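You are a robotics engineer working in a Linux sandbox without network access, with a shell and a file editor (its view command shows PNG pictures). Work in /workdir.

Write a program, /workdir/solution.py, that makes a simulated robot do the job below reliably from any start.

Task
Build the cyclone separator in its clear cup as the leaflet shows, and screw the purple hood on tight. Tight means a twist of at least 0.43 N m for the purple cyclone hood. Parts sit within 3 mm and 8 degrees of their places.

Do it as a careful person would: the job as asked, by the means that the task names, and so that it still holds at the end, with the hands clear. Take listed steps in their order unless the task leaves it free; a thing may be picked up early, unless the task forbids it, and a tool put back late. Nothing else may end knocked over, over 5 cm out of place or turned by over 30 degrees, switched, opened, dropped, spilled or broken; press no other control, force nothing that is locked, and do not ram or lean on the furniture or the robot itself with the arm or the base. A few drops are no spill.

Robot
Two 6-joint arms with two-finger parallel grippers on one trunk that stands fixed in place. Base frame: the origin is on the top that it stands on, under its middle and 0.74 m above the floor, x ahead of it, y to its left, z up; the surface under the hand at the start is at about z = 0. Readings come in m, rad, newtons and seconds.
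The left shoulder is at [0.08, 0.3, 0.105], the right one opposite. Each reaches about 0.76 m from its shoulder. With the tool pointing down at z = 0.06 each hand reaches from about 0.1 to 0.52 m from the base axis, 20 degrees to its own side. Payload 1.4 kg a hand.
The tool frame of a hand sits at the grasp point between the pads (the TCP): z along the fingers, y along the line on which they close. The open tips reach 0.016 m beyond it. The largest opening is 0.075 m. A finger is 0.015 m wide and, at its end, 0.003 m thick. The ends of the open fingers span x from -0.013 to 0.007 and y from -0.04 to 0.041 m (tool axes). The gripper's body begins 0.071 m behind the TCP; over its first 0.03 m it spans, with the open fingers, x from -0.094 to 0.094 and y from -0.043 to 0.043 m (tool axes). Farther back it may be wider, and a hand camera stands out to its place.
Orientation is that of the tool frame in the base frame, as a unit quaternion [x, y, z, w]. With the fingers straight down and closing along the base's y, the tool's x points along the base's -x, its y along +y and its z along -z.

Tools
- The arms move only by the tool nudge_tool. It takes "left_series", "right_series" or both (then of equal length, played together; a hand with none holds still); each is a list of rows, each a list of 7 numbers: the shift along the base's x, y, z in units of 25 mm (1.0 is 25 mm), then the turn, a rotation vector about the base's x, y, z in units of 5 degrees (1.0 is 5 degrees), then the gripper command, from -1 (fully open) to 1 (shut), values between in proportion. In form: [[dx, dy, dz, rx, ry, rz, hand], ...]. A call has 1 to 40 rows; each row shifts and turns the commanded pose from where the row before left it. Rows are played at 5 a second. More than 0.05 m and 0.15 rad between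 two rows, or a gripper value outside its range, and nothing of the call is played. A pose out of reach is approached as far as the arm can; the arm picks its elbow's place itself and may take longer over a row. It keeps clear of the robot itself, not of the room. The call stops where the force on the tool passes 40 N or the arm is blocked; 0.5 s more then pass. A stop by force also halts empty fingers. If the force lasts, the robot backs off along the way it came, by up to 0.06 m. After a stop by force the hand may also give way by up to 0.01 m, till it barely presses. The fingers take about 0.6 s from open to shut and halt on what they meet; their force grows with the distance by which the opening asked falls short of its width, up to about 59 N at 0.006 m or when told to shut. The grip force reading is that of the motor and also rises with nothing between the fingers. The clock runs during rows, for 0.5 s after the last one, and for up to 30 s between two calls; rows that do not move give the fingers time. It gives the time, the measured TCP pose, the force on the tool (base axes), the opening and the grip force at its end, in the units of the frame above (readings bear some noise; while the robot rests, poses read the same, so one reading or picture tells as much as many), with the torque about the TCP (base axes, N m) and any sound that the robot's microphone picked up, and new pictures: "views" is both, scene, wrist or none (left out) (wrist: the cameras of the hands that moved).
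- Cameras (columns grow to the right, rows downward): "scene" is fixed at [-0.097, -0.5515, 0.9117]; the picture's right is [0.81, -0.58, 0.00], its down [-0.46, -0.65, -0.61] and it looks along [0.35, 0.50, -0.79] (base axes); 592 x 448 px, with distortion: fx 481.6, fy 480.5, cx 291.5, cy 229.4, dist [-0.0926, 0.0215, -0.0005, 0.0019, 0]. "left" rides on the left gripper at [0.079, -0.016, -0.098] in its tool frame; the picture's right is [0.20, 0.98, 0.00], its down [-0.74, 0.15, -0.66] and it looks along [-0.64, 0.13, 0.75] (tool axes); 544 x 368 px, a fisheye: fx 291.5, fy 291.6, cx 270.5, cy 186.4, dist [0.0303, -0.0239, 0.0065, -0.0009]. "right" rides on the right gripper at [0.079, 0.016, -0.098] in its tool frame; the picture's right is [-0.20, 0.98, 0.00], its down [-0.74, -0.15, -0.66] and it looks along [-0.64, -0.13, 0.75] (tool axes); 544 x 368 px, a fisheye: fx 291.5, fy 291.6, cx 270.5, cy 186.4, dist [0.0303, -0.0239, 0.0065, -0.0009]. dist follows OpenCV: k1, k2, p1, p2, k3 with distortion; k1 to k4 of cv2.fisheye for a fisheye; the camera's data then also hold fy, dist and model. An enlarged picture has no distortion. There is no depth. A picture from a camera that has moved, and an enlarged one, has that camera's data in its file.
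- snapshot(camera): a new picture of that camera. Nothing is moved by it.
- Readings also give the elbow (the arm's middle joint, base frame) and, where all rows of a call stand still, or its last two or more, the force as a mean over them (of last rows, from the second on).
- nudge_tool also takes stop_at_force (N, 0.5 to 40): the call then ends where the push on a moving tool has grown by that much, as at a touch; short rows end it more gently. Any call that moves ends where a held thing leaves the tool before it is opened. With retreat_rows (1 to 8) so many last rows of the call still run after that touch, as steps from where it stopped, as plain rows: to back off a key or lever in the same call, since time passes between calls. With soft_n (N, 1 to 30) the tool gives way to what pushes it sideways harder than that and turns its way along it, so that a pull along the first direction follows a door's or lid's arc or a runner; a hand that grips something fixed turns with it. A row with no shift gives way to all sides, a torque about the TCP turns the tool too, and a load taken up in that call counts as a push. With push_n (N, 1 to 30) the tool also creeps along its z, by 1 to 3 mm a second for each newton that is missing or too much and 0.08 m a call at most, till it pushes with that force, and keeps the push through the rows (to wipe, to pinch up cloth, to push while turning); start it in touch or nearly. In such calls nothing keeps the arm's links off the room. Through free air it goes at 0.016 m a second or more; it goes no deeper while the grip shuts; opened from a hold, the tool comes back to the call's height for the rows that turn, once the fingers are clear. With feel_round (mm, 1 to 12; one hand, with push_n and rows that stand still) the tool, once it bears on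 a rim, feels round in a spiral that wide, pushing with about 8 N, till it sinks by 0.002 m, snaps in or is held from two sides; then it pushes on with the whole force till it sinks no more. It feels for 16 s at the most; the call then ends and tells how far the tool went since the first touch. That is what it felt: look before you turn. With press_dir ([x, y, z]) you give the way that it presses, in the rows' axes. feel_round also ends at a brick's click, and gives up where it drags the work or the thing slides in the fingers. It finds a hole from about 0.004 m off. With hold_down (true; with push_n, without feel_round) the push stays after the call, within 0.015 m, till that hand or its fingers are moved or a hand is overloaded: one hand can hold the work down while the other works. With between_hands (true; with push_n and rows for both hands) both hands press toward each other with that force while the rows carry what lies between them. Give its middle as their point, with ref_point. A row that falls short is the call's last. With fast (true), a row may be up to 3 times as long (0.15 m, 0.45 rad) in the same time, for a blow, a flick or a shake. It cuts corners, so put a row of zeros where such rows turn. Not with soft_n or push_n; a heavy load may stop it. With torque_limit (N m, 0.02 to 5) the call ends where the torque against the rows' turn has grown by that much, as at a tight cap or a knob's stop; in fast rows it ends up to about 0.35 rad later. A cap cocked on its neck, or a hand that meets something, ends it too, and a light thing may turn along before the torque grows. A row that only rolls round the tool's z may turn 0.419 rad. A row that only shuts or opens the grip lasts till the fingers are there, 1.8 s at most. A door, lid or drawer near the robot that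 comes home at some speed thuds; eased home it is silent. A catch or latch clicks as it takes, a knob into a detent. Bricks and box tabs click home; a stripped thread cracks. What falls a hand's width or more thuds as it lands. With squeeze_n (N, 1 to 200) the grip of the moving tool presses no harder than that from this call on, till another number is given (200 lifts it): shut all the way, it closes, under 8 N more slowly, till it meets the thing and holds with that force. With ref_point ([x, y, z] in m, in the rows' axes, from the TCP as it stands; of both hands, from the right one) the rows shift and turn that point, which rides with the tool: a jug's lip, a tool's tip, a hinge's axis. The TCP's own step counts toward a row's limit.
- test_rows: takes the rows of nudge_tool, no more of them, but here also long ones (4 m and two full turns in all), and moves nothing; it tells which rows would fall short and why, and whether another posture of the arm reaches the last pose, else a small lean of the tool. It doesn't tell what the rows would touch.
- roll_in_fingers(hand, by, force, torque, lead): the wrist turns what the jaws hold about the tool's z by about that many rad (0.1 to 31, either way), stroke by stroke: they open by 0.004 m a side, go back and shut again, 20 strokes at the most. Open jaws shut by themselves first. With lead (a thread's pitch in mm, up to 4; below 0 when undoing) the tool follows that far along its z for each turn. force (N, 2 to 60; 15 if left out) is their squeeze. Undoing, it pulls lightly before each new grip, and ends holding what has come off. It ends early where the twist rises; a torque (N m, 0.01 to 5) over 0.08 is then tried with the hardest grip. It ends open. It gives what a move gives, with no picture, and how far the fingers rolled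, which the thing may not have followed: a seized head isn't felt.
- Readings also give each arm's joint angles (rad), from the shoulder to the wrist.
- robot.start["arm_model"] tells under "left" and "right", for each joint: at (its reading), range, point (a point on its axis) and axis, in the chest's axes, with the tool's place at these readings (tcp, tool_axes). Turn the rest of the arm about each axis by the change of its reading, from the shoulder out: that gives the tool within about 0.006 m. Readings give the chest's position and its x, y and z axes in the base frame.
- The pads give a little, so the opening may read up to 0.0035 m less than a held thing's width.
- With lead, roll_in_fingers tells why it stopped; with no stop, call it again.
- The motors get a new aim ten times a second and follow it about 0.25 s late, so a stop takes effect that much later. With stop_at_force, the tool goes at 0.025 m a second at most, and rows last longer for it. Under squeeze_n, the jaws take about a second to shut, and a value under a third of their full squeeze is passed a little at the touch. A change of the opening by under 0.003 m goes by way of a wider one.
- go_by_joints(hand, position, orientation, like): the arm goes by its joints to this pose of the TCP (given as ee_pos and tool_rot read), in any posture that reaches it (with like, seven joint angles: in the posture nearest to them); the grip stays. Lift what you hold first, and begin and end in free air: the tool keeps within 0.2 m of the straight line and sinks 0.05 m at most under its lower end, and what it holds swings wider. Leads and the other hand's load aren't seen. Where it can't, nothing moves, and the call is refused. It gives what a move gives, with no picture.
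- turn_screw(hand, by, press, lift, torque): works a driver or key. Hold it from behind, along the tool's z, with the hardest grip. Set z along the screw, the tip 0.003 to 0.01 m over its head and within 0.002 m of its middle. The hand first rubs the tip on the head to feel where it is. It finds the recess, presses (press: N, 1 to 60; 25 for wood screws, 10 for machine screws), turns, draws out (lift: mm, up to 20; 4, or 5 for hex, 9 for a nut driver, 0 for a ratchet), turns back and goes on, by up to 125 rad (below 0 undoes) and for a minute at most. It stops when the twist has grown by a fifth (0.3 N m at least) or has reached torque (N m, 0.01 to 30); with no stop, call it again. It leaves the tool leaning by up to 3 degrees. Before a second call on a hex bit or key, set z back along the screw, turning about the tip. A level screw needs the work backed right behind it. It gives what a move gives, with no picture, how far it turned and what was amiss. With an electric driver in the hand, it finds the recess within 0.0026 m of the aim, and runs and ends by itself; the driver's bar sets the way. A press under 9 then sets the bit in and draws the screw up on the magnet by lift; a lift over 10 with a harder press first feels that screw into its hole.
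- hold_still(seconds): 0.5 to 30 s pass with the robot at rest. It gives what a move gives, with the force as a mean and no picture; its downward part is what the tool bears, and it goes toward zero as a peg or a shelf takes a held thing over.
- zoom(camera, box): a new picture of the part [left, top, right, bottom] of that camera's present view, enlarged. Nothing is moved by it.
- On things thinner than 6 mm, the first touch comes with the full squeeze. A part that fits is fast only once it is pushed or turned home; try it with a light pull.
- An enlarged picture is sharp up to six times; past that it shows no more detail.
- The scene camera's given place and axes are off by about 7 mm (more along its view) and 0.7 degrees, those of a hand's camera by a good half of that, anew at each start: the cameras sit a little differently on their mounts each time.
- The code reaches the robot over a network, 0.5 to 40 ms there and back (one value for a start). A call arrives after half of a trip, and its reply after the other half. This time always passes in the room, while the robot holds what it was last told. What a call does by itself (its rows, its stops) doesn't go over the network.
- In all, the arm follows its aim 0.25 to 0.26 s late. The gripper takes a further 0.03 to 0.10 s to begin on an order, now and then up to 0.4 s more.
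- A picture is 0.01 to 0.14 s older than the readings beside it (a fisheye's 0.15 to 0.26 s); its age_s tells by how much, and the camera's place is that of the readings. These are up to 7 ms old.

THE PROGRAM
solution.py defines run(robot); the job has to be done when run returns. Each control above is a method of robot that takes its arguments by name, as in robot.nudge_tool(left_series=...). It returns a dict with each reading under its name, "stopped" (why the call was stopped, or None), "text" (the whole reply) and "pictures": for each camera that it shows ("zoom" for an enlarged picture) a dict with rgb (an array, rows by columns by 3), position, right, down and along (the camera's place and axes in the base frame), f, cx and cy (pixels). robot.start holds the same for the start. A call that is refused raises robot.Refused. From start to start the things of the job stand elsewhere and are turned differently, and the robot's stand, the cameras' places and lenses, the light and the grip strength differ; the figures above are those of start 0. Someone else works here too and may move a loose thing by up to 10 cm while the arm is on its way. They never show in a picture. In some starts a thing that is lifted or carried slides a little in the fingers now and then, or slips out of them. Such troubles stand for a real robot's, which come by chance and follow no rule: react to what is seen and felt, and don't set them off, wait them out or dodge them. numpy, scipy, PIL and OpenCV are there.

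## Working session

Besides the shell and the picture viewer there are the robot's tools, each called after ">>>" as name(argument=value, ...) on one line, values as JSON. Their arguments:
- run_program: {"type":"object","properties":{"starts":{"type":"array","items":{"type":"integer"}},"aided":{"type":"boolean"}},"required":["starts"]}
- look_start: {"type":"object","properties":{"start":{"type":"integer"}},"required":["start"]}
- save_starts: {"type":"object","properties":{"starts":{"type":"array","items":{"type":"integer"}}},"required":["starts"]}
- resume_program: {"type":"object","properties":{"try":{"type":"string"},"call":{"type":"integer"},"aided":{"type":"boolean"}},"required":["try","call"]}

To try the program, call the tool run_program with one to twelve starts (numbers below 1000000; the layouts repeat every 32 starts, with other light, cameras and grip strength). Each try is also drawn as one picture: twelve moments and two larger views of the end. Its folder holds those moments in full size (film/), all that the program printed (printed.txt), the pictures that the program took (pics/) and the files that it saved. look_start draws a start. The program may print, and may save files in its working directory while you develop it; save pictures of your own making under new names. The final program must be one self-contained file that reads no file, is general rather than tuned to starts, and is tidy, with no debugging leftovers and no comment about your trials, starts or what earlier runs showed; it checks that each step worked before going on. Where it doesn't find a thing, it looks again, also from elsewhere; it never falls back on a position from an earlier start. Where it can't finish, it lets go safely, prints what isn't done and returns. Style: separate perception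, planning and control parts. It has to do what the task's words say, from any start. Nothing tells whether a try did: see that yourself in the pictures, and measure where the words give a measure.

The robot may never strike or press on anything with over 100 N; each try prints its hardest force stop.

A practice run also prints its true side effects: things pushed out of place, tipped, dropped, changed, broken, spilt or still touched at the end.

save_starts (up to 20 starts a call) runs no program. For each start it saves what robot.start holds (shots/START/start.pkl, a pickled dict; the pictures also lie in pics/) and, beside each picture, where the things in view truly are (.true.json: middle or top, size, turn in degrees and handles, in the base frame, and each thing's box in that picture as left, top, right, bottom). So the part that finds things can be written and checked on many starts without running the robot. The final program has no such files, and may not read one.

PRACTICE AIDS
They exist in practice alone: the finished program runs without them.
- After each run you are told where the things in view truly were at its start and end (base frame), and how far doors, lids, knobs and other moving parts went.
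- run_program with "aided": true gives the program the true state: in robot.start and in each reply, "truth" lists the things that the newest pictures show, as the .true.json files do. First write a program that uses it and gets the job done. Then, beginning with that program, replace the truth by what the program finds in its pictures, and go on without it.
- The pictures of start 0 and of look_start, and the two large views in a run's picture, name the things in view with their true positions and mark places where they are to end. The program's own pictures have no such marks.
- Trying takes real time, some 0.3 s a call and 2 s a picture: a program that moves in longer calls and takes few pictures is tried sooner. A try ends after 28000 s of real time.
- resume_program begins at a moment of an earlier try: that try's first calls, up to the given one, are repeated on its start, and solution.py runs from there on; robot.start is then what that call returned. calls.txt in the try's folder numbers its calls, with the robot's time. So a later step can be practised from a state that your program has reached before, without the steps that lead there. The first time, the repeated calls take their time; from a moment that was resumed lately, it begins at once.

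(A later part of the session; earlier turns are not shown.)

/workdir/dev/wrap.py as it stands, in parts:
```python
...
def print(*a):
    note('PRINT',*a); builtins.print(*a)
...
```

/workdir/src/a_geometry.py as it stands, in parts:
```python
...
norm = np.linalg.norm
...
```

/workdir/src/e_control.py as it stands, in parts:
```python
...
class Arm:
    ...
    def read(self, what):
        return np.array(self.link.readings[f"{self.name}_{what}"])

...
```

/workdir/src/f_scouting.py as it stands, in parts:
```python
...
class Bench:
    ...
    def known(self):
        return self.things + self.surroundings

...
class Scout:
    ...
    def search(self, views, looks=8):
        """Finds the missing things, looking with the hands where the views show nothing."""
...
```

```bash
cd /workdir && cat > dev/moves.py <<'E'
"""things moved by the other person: first truth change while never yet picked"""
import glob,re,sys,numpy as np,pickle
def load(n):
    out=[]
    try:
      with open(n,'rb') as f:
        while True: out.append(pickle.load(f))
    except Exception: return out
tot=0
for d in [d for r in sys.argv[1:] for d in sorted(glob.glob('runs/%03d_*'%int(r)))]:
    V=load(d+'/views.pkl')
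    if not V: continue
    tot+=1; L=open(d+'/notes.txt').read().split('\n')
    M=[(float(l.split()[0]),re.search(r'MOVE (.*?) (left|right)',l).group(1).split()[-1]) for l in L if 'MOVE ' in l and re.search(r'MOVE (.*?) (left|right)',l)]
    last={}; out=[]; known=[]
    for v in V:
        for t in v['truth']:
            k=t['name'].split()[-1]; c=np.array(t['centre'])
            if k=='cone':
                if abs(c[2]-0.027)<.002 and t['tilt']<3 and all(np.linalg.norm(c-o)>.008 for o in known):
                    known.append(c)
                    if len(known)>6: out.append('cone new at t=%.0f'%v['clock'])
                continue
            if k in last and np.linalg.norm(c-last[k][0])>.008 and abs(c[2]-last[k][0][2])<.002 and t['yaw']==last[k][2] and c[2]<.06:
                out.append('%s %.0fmm t=%.0f..%.0f during %s'%(k,np.linalg.norm(c-last[k][0])*1000,last[k][1],v['clock'],[m[1] for m in M if m[0]<v['clock']][-1:]))
            last[k]=(c,v['clock'],t['yaw'])
    if out: print(d[5:],'; '.join(out))
print(tot)
E
python3 dev/moves.py 25 26 27 29 32 37
```

```text
025_start33 block 64mm t=13..13 during []; block 64mm t=13..13 during []; block 64mm t=13..13 during []; block 64mm t=13..13 during []; block 64mm t=13..13 during []; block 64mm t=13..13 during []; block 64mm t=13..13 during []; block 64mm t=13..13 during []; block 64mm t=13..13 during []; block 64mm t=13..13 during []; block 64mm t=13..13 during []; block 64mm t=13..13 during []; block 64mm t=13..13 during []; block 64mm t=13..13 during []; block 64mm t=13..13 during []; block 64mm t=13..13 during []; block 64mm t=13..13 during []; block 64mm t=13..13 during []; block 64mm t=13..13 during []; block 64mm t=13..13 during []; block 64mm t=13..13 during []; block 64mm t=13..13 during []; block 64mm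 t=13..13 during []; block 64mm t=13..13 during []; block 64mm t=13..13 during []; block 64mm t=13..13 during []; block 64mm t=13..13 during []; block 64mm t=13..13 during []; block 64mm t=13..13 during []; block 64mm t=13..13 during []; block 64mm t=13..13 during []; block 64mm t=13..13 during []; block 64mm t=13..13 during []; block 64mm t=13..22 during []; block 64mm t=32..56 during []; block 64mm t=151..390 during []
025_start36 block 64mm t=11..11 during []; block 64mm t=11..11 during []; block 64mm t=11..11 during []; block 64mm t=11..11 during []; block 64mm t=11..11 during []; block 64mm t=11..11 during []; block 64mm t=11..11 during []; block 64mm t=11..11 during []; block 64mm t=11..11 during []; block 64mm t=11..11 during []; block 64mm t=11..11 during []; block 64mm t=11..11 during []; block 64mm t=11..11 during []; block 64mm t=11..11 during []; block 64mm t=11..11 during []; block 64mm t=11..11 during []; block 64mm t=11..11 during []; block 64mm t=11..11 during []; block 64mm t=11..11 during []; block 64mm t=11..11 during []; block 64mm t=11..11 during []; block 64mm t=11..11 during []; block 64mm t=11..11 during []; block 64mm t=11..11 during []; block 64mm t=11..11 during []; block 64mm t=11..11 during []; block 64mm t=11..11 during []; block 64mm t=11..25 during []; block 64mm t=55..55 during []; block 64mm t=55..55 during []; block 64mm t=55..55 during []; block 64mm t=55..59 during []
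026_start37 block 64mm t=13..20 during []; block 64mm t=38..48 during []; block 64mm t=66..76 during []; block 64mm t=179..284 during []
026_start39 block 64mm t=13..13 during []; block 64mm t=13..13 during []; block 64mm t=13..13 during []; block 64mm t=13..13 during []; block 64mm t=13..13 during []; block 64mm t=13..13 during []; block 64mm t=13..13 during []; block 64mm t=13..13 during []; block 64mm t=13..13 during []; block 64mm t=13..13 during []; block 64mm t=13..13 during []; block 64mm t=13..13 during []; block 64mm t=13..13 during []; block 64mm t=13..13 during []; block 64mm t=13..13 during []; block 64mm t=13..13 during []; block 64mm t=13..13 during []; block 64mm t=13..13 during []; block 64mm t=13..13 during []; block 64mm t=13..13 during []; block 64mm t=13..13 during []; block 64mm t=13..13 during []; block 64mm t=13..13 during []; block 64mm t=13..13 during []; block 64mm t=13..13 during []; block 64mm t=13..13 during []; block 64mm t=13..13 during []; block 64mm t=13..13 during []; block 64mm t=13..13 during []; block 64mm t=13..19 during []; block 64mm t=36..58 during []; block 64mm t=129..331 during []
027_start64 cone new at t=161; cone new at t=185; cone new at t=208
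027_start65 block 64mm t=13..13 during []; block 64mm t=13..13 during []; block 64mm t=13..13 during []; block 64mm t=13..13 during []; block 64mm t=13..13 during []; block 64mm t=13..13 during []; block 64mm t=13..13 during []; block 64mm t=13..13 during []; block 64mm t=13..13 during []; block 64mm t=13..13 during []; block 64mm t=13..13 during []; block 64mm t=13..13 during []; block 64mm t=13..13 during []; block 64mm t=13..13 during []; block 64mm t=13..13 during []; block 64mm t=13..13 during []; block 64mm t=13..13 during []; block 64mm t=13..13 during []; block 64mm t=13..13 during []; block 64mm t=13..13 during []; block 64mm t=13..13 during []; block 64mm t=13..13 during []; block 64mm t=13..13 during []; block 64mm t=13..13 during []; block 64mm t=13..13 during []; block 64mm t=13..13 during []; block 64mm t=13..13 during []; block 64mm t=13..13 during []; block 64mm t=13..13 during []; block 64mm t=13..19 during []; block 64mm t=38..52 during []; block 64mm t=66..84 during []; block 64mm t=142..186 during []; block 64mm t=186..186 during []; block 64mm t=186..227 during []; block 64mm t=227..240 during []; block 64mm t=317..317 during []; block 64mm t=317..350 during []
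027_start67 cone new at t=325
027_start72 block 64mm t=13..13 during []; block 64mm t=13..13 during []; block 64mm t=13..13 during []; block 64mm t=13..13 during []; block 64mm t=13..13 during []; block 64mm t=13..13 during []; block 64mm t=13..13 during []; block 64mm t=13..13 during []; block 64mm t=13..13 during []; block 64mm t=13..13 during []; block 64mm t=13..13 during []; block 64mm t=13..13 during []; block 64mm t=13..13 during []; block 64mm t=13..13 during []; block 64mm t=13..13 during []; block 64mm t=13..13 during []; block 64mm t=13..13 during []; block 64mm t=13..13 during []; block 64mm t=13..13 during []; block 64mm t=13..21 during []; cone new at t=156; cone new at t=195
027_start73 block 64mm t=11..11 during []; block 64mm t=11..11 during []; block 64mm t=11..11 during []; block 64mm t=11..11 during []; block 64mm t=11..11 during []; block 64mm t=11..11 during []; block 64mm t=11..11 during []; block 64mm t=11..11 during []; block 64mm t=11..11 during []; block 64mm t=11..11 during []; block 64mm t=11..11 during []; block 64mm t=11..11 during []; block 64mm t=11..11 during []; block 64mm t=11..11 during []; block 64mm t=11..11 during []; block 64mm t=11..11 during []; block 64mm t=11..11 during []; block 64mm t=11..11 during []; block 64mm t=11..11 during []; block 64mm t=11..11 during []; block 64mm t=11..11 during []; block 64mm t=11..11 during []; block 64mm t=11..11 during []; block 64mm t=27..51 during []; block 64mm t=92..114 during []; block 64mm t=114..119 during []; block 64mm t=119..119 during []; block 64mm t=152..165 during []; block 64mm t=165..170 during []; block 64mm t=188..201 during []; block 64mm t=207..212 during []; block 64mm t=226..237 during []; block 64mm t=243..248 during []; block 64mm t=255..267 during []; block 64mm t=292..302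 during []; block 64mm t=302..306 during []; block 64mm t=306..306 during []; block 64mm t=306..336 during []; block 64mm t=336..336 during []
027_start75 block 64mm t=10..10 during []; block 64mm t=10..10 during []; block 64mm t=10..10 during []; block 64mm t=10..10 during []; block 64mm t=10..10 during []; block 64mm t=10..10 during []; block 64mm t=10..10 during []; block 64mm t=10..10 during []; block 64mm t=10..10 during []; block 64mm t=18..25 during []; block 64mm t=40..56 during []; block 64mm t=75..84 during []; block 64mm t=89..109 during []; block 64mm t=109..116 during []; block 64mm t=116..116 during []; block 64mm t=121..121 during []; block 64mm t=121..121 during []; block 64mm t=121..121 during []; block 64mm t=121..121 during []; block 64mm t=121..121 during []; block 64mm t=121..121 during []; block 64mm t=121..121 during []; block 64mm t=121..121 during []; block 64mm t=121..121 during []; block 64mm t=121..129 during []; block 64mm t=178..186 during []; block 64mm t=186..192 during []; block 64mm t=218..224 during []; block 64mm t=224..229 during []; block 64mm t=259..267 during []; block 64mm t=267..306 during []; block 64mm t=306..315 during []; cone new at t=341; block 64mm t=315..348 during []
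027_start76 block 64mm t=13..22 during []; block 64mm t=37..49 during []; block 64mm t=59..114 during []
027_start78 block 64mm t=13..13 during []; block 64mm t=13..13 during []; block 64mm t=13..13 during []; block 64mm t=13..13 during []; block 64mm t=13..13 during []; block 64mm t=13..13 during []; block 64mm t=13..13 during []; block 64mm t=13..13 during []; block 64mm t=13..13 during []; block 64mm t=13..13 during []; block 64mm t=13..13 during []; block 64mm t=13..13 during []; block 64mm t=13..13 during []; block 64mm t=13..13 during []; block 64mm t=13..13 during []; block 64mm t=13..13 during []; block 64mm t=13..13 during []; block 64mm t=13..13 during []; block 64mm t=13..13 during []; block 64mm t=13..13 during []; block 64mm t=13..13 during []; block 64mm t=13..13 during []; block 64mm t=13..13 during []; block 64mm t=13..13 during []; block 64mm t=13..13 during []; block 64mm t=13..13 during []; block 64mm t=13..13 during []; block 64mm t=13..13 during []; block 64mm t=13..13 during []; block 64mm t=13..13 during []; block 64mm t=13..13 during []; block 64mm t=13..13 during []; block 64mm t=13..13 during []; block 64mm t=13..23 during []; block 64mm t=37..65 during []; cone new at t=152; cone new at t=185; block 64mm t=65..224 during []
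029_start103 block 64mm t=13..13 during []; block 64mm t=13..13 during []; block 64mm t=13..13 during []; block 64mm t=13..13 during []; block 64mm t=13..13 during []; block 64mm t=13..13 during []; block 64mm t=13..13 during []; block 64mm t=13..13 during []; block 64mm t=13..13 during []; block 64mm t=13..13 during []; block 64mm t=13..13 during []; block 64mm t=13..13 during []; block 64mm t=13..13 during []; block 64mm t=13..13 during []; block 64mm t=13..13 during []; block 64mm t=13..13 during []; block 64mm t=13..13 during []; block 64mm t=13..13 during []; block 64mm t=13..13 during []; block 64mm t=13..13 during []; block 64mm t=13..13 during []; block 64mm t=13..13 during []; block 64mm t=13..13 during []; block 64mm t=13..13 during []; block 64mm t=13..13 during []; block 64mm t=13..13 during []; block 64mm t=13..13 during []; block 64mm t=13..13 during []; block 64mm t=13..13 during []; block 64mm t=13..22 during []; block 64mm t=31..55 during []; block 64mm t=134..297 during []
029_start104 block 64mm t=13..13 during []; block 64mm t=13..13 during []; block 64mm t=13..13 during []; block 64mm t=13..13 during []; block 64mm t=13..13 during []; block 64mm t=13..13 during []; block 64mm t=13..13 during []; block 64mm t=13..13 during []; block 64mm t=13..13 during []; block 64mm t=13..13 during []; block 64mm t=13..13 during []; block 64mm t=13..13 during []; block 64mm t=13..13 during []; block 64mm t=13..13 during []; block 64mm t=13..13 during []; block 64mm t=13..13 during []; block 64mm t=13..13 during []; block 64mm t=13..13 during []; block 64mm t=13..13 during []; block 64mm t=13..21 during []; block 64mm t=34..34 during []; block 64mm t=34..34 during []; block 64mm t=34..34 during []; block 64mm t=34..38 during []; block 64mm t=369..369 during []; block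 64mm t=369..376 during []; block 64mm t=376..376 during []; block 64mm t=376..381 during []; block 64mm t=463..463 during []; block 64mm t=463..468 during []; block 64mm t=468..468 during []; block 64mm t=468..475 during []
029_start105 block 64mm t=13..13 during []; block 64mm t=13..13 during []; block 64mm t=13..13 during []; block 64mm t=13..13 during []; block 64mm t=13..13 during []; block 64mm t=13..13 during []; block 64mm t=13..13 during []; block 64mm t=13..13 during []; block 64mm t=13..13 during []; block 64mm t=13..13 during []; block 64mm t=13..13 during []; block 64mm t=13..13 during []; block 64mm t=13..13 during []; block 64mm t=13..13 during []; block 64mm t=13..13 during []; block 64mm t=13..13 during []; block 64mm t=13..13 during []; block 64mm t=13..13 during []; block 64mm t=13..13 during []; block 64mm t=13..13 during []; block 64mm t=13..13 during []; block 64mm t=13..13 during []; block 64mm t=13..13 during []; block 64mm t=13..13 during []; block 64mm t=13..13 during []; block 64mm t=13..13 during []; block 64mm t=13..13 during []; block 64mm t=13..13 during []; block 64mm t=13..13 during []; block 64mm t=13..13 during []; block 64mm t=13..13 during []; block 64mm t=13..13 during []; block 64mm t=13..13 during []; block 64mm t=54..54 during []; block 64mm t=54..54 during []; block 64mm t=54..54 during []; block 64mm t=54..60 during []; block 64mm t=60..60 during []; block 64mm t=60..60 during []; block 64mm t=60..60 during []; block 64mm t=60..64 during []; block 64mm t=70..70 during []; block 64mm t=70..70 during []; block 64mm t=70..70 during []; block 64mm t=70..70 during []; block 64mm t=70..70 during []; block 64mm t=70..70 during []; block 64mm t=70..70 during []; block 64mm t=70..70 during []; block 64mm t=70..70 during []; block 64mm t=70..70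 during []; block 64mm t=70..70 during []; block 64mm t=70..70 during []; block 64mm t=70..70 during []; block 64mm t=70..70 during []; block 64mm t=70..70 during []; block 64mm t=70..70 during []; block 64mm t=70..70 during []; block 64mm t=70..70 during []; block 64mm t=70..100 during []; block 64mm t=111..121 during []; block 64mm t=121..121 during []; block 64mm t=121..126 during []; block 64mm t=126..126 during []; block 64mm t=126..174 during []; block 64mm t=179..205 during []; block 64mm t=205..205 during []; block 64mm t=205..214 during []; block 64mm t=214..214 during []; block 64mm t=214..220 during []; block 64mm t=333..333 during []; block 64mm t=333..333 during []; block 64mm t=333..333 during []; block 64mm t=333..340 during []; block 64mm t=340..340 during []; block 64mm t=340..361 during []; block 64mm t=361..373 during []; block 64mm t=373..432 during []; block 64mm t=499..499 during []; block 64mm t=499..499 during []; block 64mm t=499..499 during []; block 64mm t=499..499 during []; block 64mm t=499..499 during []; block 64mm t=499..499 during []; block 64mm t=499..499 during []; block 64mm t=499..499 during []; block 64mm t=499..499 during []; block 64mm t=499..499 during []; block 64mm t=499..499 during []; block 64mm t=499..499 during []; block 64mm t=499..499 during []; block 64mm t=499..499 during []; block 64mm t=499..499 during []; block 64mm t=499..499 during []; block 64mm t=499..499 during []; block 64mm t=499..511 during []; block 64mm t=511..511 during []; block 64mm t=511..511 during []; block 64mm t=511..511 during []; block 64mm t=511..511 during []; block 64mm t=511..511 during []; block 64mm t=511..511 during []; block 64mm t=511..511 during []; block 64mm t=511..511 during []; block 64mm t=511..511 during []; block 64mm t=511..511 during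 []; block 64mm t=511..511 during []; block 64mm t=511..511 during []; block 64mm t=511..511 during []; block 64mm t=511..511 during []; block 64mm t=511..511 during []; block 64mm t=511..511 during []; block 64mm t=511..511 during []; block 64mm t=511..548 during []
029_start107 block 64mm t=13..20 during []; block 64mm t=28..55 during []; block 64mm t=55..80 during []
029_start108 block 64mm t=13..20 during []; block 64mm t=38..51 during []; skirt 61mm t=98..102 during []; block 64mm t=106..109 during []; block 64mm t=162..194 during []
029_start111 block 64mm t=13..27 during []; block 64mm t=44..54 during []; block 64mm t=89..113 during []; block 64mm t=172..232 during []
029_start96 block 64mm t=88..88 during []; block 64mm t=88..108 during []
< truncated lines 20-22 >
...g []; block 64mm t=13..13 during []; block 64mm t=13..13 during []; block 64mm t=13..13 during []; block 64mm t=13..13 during []; block 64mm t=13..13 during []; block 64mm t=13..13 during []; block 64mm t=13..13 during []; block 64mm t=13..13 during []; block 64mm t=13..13 during []; block 64mm t=13..13 during []; block 64mm t=13..13 during []; block 64mm t=13..54 during []; block 64mm t=120..120 during ['SKIRT']; block 64mm t=120..120 during ['SKIRT']; block 64mm t=120..120 during ['SKIRT']; block 64mm t=120..125 during ['SKIRT']; block 64mm t=125..125 during ['SKIRT']; block 64mm t=125..125 during ['SKIRT']; block 64mm t=125..125 during ['SKIRT']; block 64mm t=125..125 during ['SKIRT']; block 64mm t=125..125 during ['SKIRT']; block 64mm t=125..125 during ['SKIRT']; block 64mm t=125..125 during ['SKIRT']; block 64mm t=125..125 during ['SKIRT']; block 64mm t=125..125 during ['SKIRT']; block 64mm t=125..125 during ['SKIRT']; block 64mm t=125..125 during ['SKIRT']; block 64mm t=125..125 during ['SKIRT'];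 block 64mm t=125..125 during ['SKIRT']; block 64mm t=125..125 during ['SKIRT']; block 64mm t=125..125 during ['SKIRT']; block 64mm t=125..125 during ['SKIRT']; block 64mm t=125..125 during ['SKIRT']; block 64mm t=125..129 during ['SKIRT']; block 64mm t=129..129 during ['SKIRT']; block 64mm t=129..129 during ['SKIRT']; block 64mm t=129..129 during ['SKIRT']; block 64mm t=129..134 during ['SKIRT']; block 64mm t=134..134 during ['SKIRT']; block 64mm t=134..167 during ['SHROUD']; block 64mm t=229..229 during ['CONE']; block 64mm t=229..229 during ['CONE']; block 64mm t=229..229 during ['CONE']; block 64mm t=229..236 during ['CONE']; block 64mm t=236..236 during ['CONE']; block 64mm t=236..243 during ['CONE']; block 64mm t=495..495 during ['HOOD']; block 64mm t=495..495 during ['HOOD']; block 64mm t=495..495 during ['HOOD']; block 64mm t=495..500 during ['HOOD']; block 64mm t=500..500 during ['HOOD']; block 64mm t=500..508 during ['HOOD']
032_start166 block 64mm t=11..11 during []; block 64mm t=11..11 during []; block 64mm t=11..11 during []; block 64mm t=11..11 during []; block 64mm t=11..11 during []; block 64mm t=11..11 during []; block 64mm t=11..11 during []; block 64mm t=11..11 during []; block 64mm t=11..11 during []; block 64mm t=11..11 during []; block 64mm t=11..11 during []; block 64mm t=11..11 during []; block 64mm t=11..11 during []; block 64mm t=11..11 during []; block 64mm t=11..11 during []; block 64mm t=11..11 during []; block 64mm t=11..11 during []; block 64mm t=11..11 during []; block 64mm t=11..11 during []; block 64mm t=11..46 during []; block 64mm t=54..54 during []; block 64mm t=54..54 during []; block 64mm t=54..54 during []; block 64mm t=54..58 during []; block 64mm t=64..80 during ['TUBE']; block 64mm t=85..110 during ['SKIRT']; block 64mm t=110..110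 during ['SKIRT']; block 64mm t=110..110 during ['SKIRT']; block 64mm t=110..110 during ['SKIRT']; block 64mm t=110..116 during ['SKIRT']; block 64mm t=116..116 during ['SKIRT']; block 64mm t=116..122 during ['SKIRT']; block 64mm t=122..122 during ['SKIRT']; block 64mm t=122..122 during ['SKIRT']; block 64mm t=122..122 during ['SKIRT']; block 64mm t=122..133 during ['SKIRT']; block 64mm t=133..133 during ['SKIRT']; block 64mm t=133..133 during ['SKIRT']; block 64mm t=133..133 during ['SKIRT']; block 64mm t=133..133 during ['SKIRT']; block 64mm t=133..133 during ['SKIRT']; block 64mm t=133..133 during ['SKIRT']; block 64mm t=133..133 during ['SKIRT']; block 64mm t=133..133 during ['SKIRT']; block 64mm t=133..133 during ['SKIRT']; block 64mm t=159..230 during ['CONE']; block 64mm t=230..230 during ['CONE']; block 64mm t=230..285 during ['CONE']; block 64mm t=285..285 during ['CONE']; block 64mm t=285..294 during ['CONE']; block 64mm t=294..294 during ['CONE']; block 64mm t=294..294 during ['CONE']
032_start167 block 64mm t=13..13 during []; block 64mm t=13..13 during []; block 64mm t=13..13 during []; block 64mm t=13..13 during []; block 64mm t=13..13 during []; block 64mm t=13..13 during []; block 64mm t=13..13 during []; block 64mm t=13..13 during []; block 64mm t=13..13 during []; block 64mm t=13..13 during []; block 64mm t=13..13 during []; block 64mm t=13..13 during []; block 64mm t=13..13 during []; block 64mm t=13..13 during []; block 64mm t=13..13 during []; block 64mm t=13..13 during []; block 64mm t=13..13 during []; block 64mm t=13..13 during []; block 64mm t=13..13 during []; block 64mm t=13..13 during []; block 64mm t=13..13 during []; block 64mm t=13..13 during []; block 64mm t=13..13 during []; block 64mm t=13..13 during []; block 64mm t=13..13 during []; block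 64mm t=13..13 during []; block 64mm t=13..13 during []; block 64mm t=13..13 during []; block 64mm t=13..13 during []; block 64mm t=13..25 during []; block 64mm t=40..69 during []; block 64mm t=140..308 during ['CONE']
032_start168 block 64mm t=13..13 during []; block 64mm t=13..13 during []; block 64mm t=13..13 during []; block 64mm t=13..13 during []; block 64mm t=13..13 during []; block 64mm t=13..13 during []; block 64mm t=13..13 during []; block 64mm t=13..13 during []; block 64mm t=13..13 during []; block 64mm t=13..13 during []; block 64mm t=13..13 during []; block 64mm t=13..13 during []; block 64mm t=13..13 during []; block 64mm t=13..13 during []; block 64mm t=13..13 during []; block 64mm t=13..13 during []; block 64mm t=13..13 during []; block 64mm t=13..13 during []; block 64mm t=13..13 during []; block 64mm t=13..13 during []; block 64mm t=13..13 during []; block 64mm t=13..13 during []; block 64mm t=13..13 during []; block 64mm t=13..21 during []; block 64mm t=274..274 during ['CONE']; block 64mm t=274..274 during ['CONE']; block 64mm t=274..274 during ['CONE']; block 64mm t=274..280 during ['CONE']; block 64mm t=280..280 during ['CONE']; block 64mm t=280..288 during ['CONE']; block 64mm t=493..493 during ['HOOD']; block 64mm t=493..493 during ['HOOD']; block 64mm t=493..493 during ['HOOD']; block 64mm t=493..499 during ['HOOD']; block 64mm t=499..499 during ['HOOD']; block 64mm t=499..506 during ['HOOD']
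032_start169 block 64mm t=13..13 during []; block 64mm t=13..13 during []; block 64mm t=13..13 during []; block 64mm t=13..13 during []; block 64mm t=13..13 during []; block 64mm t=13..13 during []; block 64mm t=13..13 during []; block 64mm t=13..13 during []; block 64mm t=13..13 during []; block 64mm t=13..13 during []; block 64mm t=13..13 during []; block 64mm t=13..13 during []; block 64mm t=13..13 during []; block 64mm t=13..13 during []; block 64mm t=13..13 during []; block 64mm t=13..13 during []; block 64mm t=13..13 during []; block 64mm t=13..13 during []; block 64mm t=13..13 during []; block 64mm t=13..13 during []; block 64mm t=13..13 during []; block 64mm t=13..13 during []; block 64mm t=13..13 during []; block 64mm t=13..13 during []; block 64mm t=13..13 during []; block 64mm t=13..13 during []; block 64mm t=13..13 during []; block 64mm t=13..13 during []; block 64mm t=13..13 during []; block 64mm t=13..13 during []; block 64mm t=13..13 during []; block 64mm t=13..13 during []; block 64mm t=13..13 during []; block 64mm t=13..54 during []; block 64mm t=95..95 during []; block 64mm t=104..104 during []; block 64mm t=104..104 during []; block 64mm t=104..104 during []; block 64mm t=104..104 during []; block 64mm t=104..104 during []; block 64mm t=104..104 during []; block 64mm t=104..104 during []; block 64mm t=104..104 during []; block 64mm t=104..104 during []; block 64mm t=104..104 during []; block 64mm t=104..104 during []; block 64mm t=104..104 during []; block 64mm t=104..104 during []; block 64mm t=104..104 during []; block 64mm t=104..104 during []; block 64mm t=104..104 during []; block 64mm t=104..104 during []; block 64mm t=104..104 during []; block 64mm t=104..104 during []; block 64mm t=137..144 during ['SKIRT']; block 64mm t=144..144 during ['SKIRT'];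 block 64mm t=144..144 during ['SKIRT']; block 64mm t=144..144 during ['SKIRT']; block 64mm t=144..151 during ['SKIRT']; block 64mm t=151..151 during ['SKIRT']; block 64mm t=170..213 during ['DECK']; block 64mm t=218..248 during ['CONE']; block 64mm t=521..521 during ['CARTRIDGE']; block 64mm t=521..521 during ['CARTRIDGE']; block 64mm t=521..521 during ['CARTRIDGE']; block 64mm t=521..526 during ['CARTRIDGE']; block 64mm t=526..526 during ['CARTRIDGE']; block 64mm t=526..534 during ['CARTRIDGE']
032_start175 block 64mm t=13..13 during []; block 64mm t=13..13 during []; block 64mm t=13..13 during []; block 64mm t=13..13 during []; block 64mm t=13..13 during []; block 64mm t=13..13 during []; block 64mm t=13..13 during []; block 64mm t=13..13 during []; block 64mm t=13..13 during []; block 64mm t=13..13 during []; block 64mm t=13..13 during []; block 64mm t=13..13 during []; block 64mm t=13..13 during []; block 64mm t=13..13 during []; block 64mm t=13..13 during []; block 64mm t=13..13 during []; block 64mm t=13..13 during []; block 64mm t=13..13 during []; block 64mm t=13..13 during []; block 64mm t=13..25 during []; block 64mm t=54..54 during []; block 64mm t=54..54 during []; block 64mm t=54..54 during []; block 64mm t=54..58 during []; block 64mm t=65..65 during []; block 64mm t=65..65 during []; block 64mm t=65..65 during []; block 64mm t=65..68 during []; block 64mm t=68..68 during []; block 64mm t=68..68 during []; block 64mm t=68..68 during []; block 64mm t=68..68 during []; block 64mm t=68..68 during []; block 64mm t=68..68 during []; block 64mm t=68..68 during []; block 64mm t=68..68 during []; block 64mm t=68..68 during []; block 64mm t=68..68 during []; block 64mm t=68..68 during []; block 64mm t=68..78 during ['TUBE']; block 64mm t=78..78 during ['TUBE']; block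 64mm t=78..78 during ['TUBE']; block 64mm t=78..78 during ['TUBE']; block 64mm t=78..84 during ['TUBE']; block 64mm t=84..84 during ['TUBE']; block 64mm t=84..89 during ['TUBE']; block 64mm t=102..102 during ['SKIRT']; block 64mm t=102..102 during ['SKIRT']; block 64mm t=102..102 during ['SKIRT']; block 64mm t=102..109 during ['SKIRT']; block 64mm t=109..109 during ['SKIRT']; block 64mm t=109..115 during ['SKIRT']; block 64mm t=244..244 during ['CONE']; block 64mm t=244..244 during ['CONE']; block 64mm t=244..244 during ['CONE']; block 64mm t=244..257 during ['CONE']; block 64mm t=266..266 during ['CONE']; block 64mm t=266..266 during ['CONE']; block 64mm t=266..266 during ['CONE']; block 64mm t=266..273 during ['CONE']; block 64mm t=273..273 during ['CONE']; block 64mm t=273..280 during ['CONE']; block 64mm t=342..342 during ['CONE']; block 64mm t=342..342 during ['CONE']; block 64mm t=342..342 during ['CONE']; block 64mm t=342..349 during ['CONE']; block 64mm t=349..349 during ['CONE']; block 64mm t=349..358 during ['CONE']; block 64mm t=374..374 during ['CONE']; block 64mm t=374..374 during ['CONE']; block 64mm t=374..374 during ['CONE']; block 64mm t=374..381 during ['CONE']; block 64mm t=381..381 during ['CONE']; block 64mm t=381..387 during ['CONE']; block 64mm t=398..398 during ['CONE']; block 64mm t=398..398 during ['CONE']; block 64mm t=398..398 during ['CONE']; block 64mm t=398..398 during ['CONE']; block 64mm t=398..398 during ['CONE']; block 64mm t=398..398 during ['CONE']; block 64mm t=398..398 during ['CONE']; block 64mm t=398..398 during ['CONE']; block 64mm t=398..398 during ['CONE']; block 64mm t=398..413 during ['DISC']; block 64mm t=474..474 during ['HOOD']; block 64mm t=474..474 during ['HOOD']; block 64mm t=474..474 during ['HOOD']; block 64mm t=474..478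 during ['HOOD']; block 64mm t=478..478 during ['HOOD']; block 64mm t=478..485 during ['HOOD']; block 64mm t=485..485 during ['HOOD']; block 64mm t=485..485 during ['HOOD']; block 64mm t=485..485 during ['HOOD']; block 64mm t=485..497 during ['HOOD']; block 64mm t=497..497 during ['HOOD']; block 64mm t=497..502 during ['HOOD']; block 64mm t=502..502 during ['HOOD']; block 64mm t=502..502 during ['HOOD']; block 64mm t=502..502 during ['HOOD']; block 64mm t=502..502 during ['HOOD']; block 64mm t=502..502 during ['HOOD']; block 64mm t=502..502 during ['HOOD']; block 64mm t=502..502 during ['HOOD']; block 64mm t=502..502 during ['HOOD']; block 64mm t=502..502 during ['HOOD']; block 64mm t=502..506 during ['HOOD']; block 64mm t=506..506 during ['HOOD']; block 64mm t=506..506 during ['HOOD']; block 64mm t=506..506 during ['HOOD']
037_start16 block 64mm t=12..115 during ['SKIRT']
037_start19 hood 63mm t=196..211 during ['CONE']
037_start20 block 64mm t=13..13 during []; block 64mm t=13..13 during []; block 64mm t=13..13 during []; block 64mm t=13..13 during []; block 64mm t=13..13 during []; block 64mm t=13..13 during []; block 64mm t=13..13 during []; block 64mm t=13..13 during []; block 64mm t=13..13 during []; block 64mm t=13..13 during []; block 64mm t=13..13 during []; block 64mm t=13..13 during []; block 64mm t=13..13 during []; block 64mm t=13..13 during []; block 64mm t=13..13 during []; block 64mm t=13..13 during []; block 64mm t=13..13 during []; block 64mm t=13..13 during []; block 64mm t=13..13 during []; block 64mm t=13..23 during []
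037_start22 block 64mm t=13..13 during []; block 64mm t=13..13 during []; block 64mm t=13..13 during []; block 64mm t=13..13 during []; block 64mm t=13..13 during []; block 64mm t=13..13 during []; block 64mm t=13..13 during []; block 64mm t=13..13 during []; block 64mm t=13..13 during []; block 64mm t=21..21 during []; block 64mm t=21..21 during []; block 64mm t=21..21 during []; block 64mm t=21..21 during []; block 64mm t=21..21 during []; block 64mm t=21..21 during []; block 64mm t=21..21 during []; block 64mm t=21..21 during []; block 64mm t=21..21 during []; block 64mm t=21..21 during []; block 64mm t=21..21 during []; block 64mm t=21..21 during []; block 64mm t=21..21 during []; block 64mm t=21..21 during []; block 64mm t=21..21 during []; block 64mm t=21..21 during []; block 64mm t=21..21 during []; block 64mm t=21..21 during []; block 64mm t=21..21 during []; block 64mm t=21..41 during []; block 64mm t=231..231 during ['CONE']; block 64mm t=231..231 during ['CONE']; block 64mm t=231..231 during ['CONE']; block 64mm t=231..238 during ['CONE']; block 64mm t=238..238 during ['CONE']; block 64mm t=238..244 during ['CONE']; block 64mm t=244..244 during ['CONE']; block 64mm t=244..244 during ['CONE']; block 64mm t=244..244 during ['CONE']; block 64mm t=244..258 during ['CONE']; block 64mm t=258..258 during ['CONE']; block 64mm t=258..258 during ['CONE']; block 64mm t=258..258 during ['CONE']; block 64mm t=258..258 during ['CONE']; block 64mm t=258..258 during ['CONE']; block 64mm t=258..258 during ['CONE']; block 64mm t=258..258 during ['CONE']; block 64mm t=258..258 during ['CONE']; block 64mm t=258..258 during ['CONE']; block 64mm t=258..311 during ['CONE']; block 64mm t=578..578 during ['HOOD']; block 64mm t=578..578 during ['HOOD']; block 64mm t=578..578 during ['HOOD'];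 block 64mm t=578..584 during ['HOOD']; block 64mm t=584..584 during ['HOOD']; block 64mm t=584..593 during ['HOOD']
48
```

```bash
cd /workdir; ls; wc -l src/*
```

```text
__pycache__
build.sh
dev
dump.py
mk.sh
mont.py
notes.sh
old
pics
runs
shots
show.py
solution.py
src
start0
   229 src/a_geometry.py
   333 src/b_shapes.py
   326 src/c1_views.py
   320 src/c2_finding.py
   394 src/d_planning.py
   243 src/e_control.py
   406 src/f_scouting.py
   240 src/g_job.py
  2491 total
```

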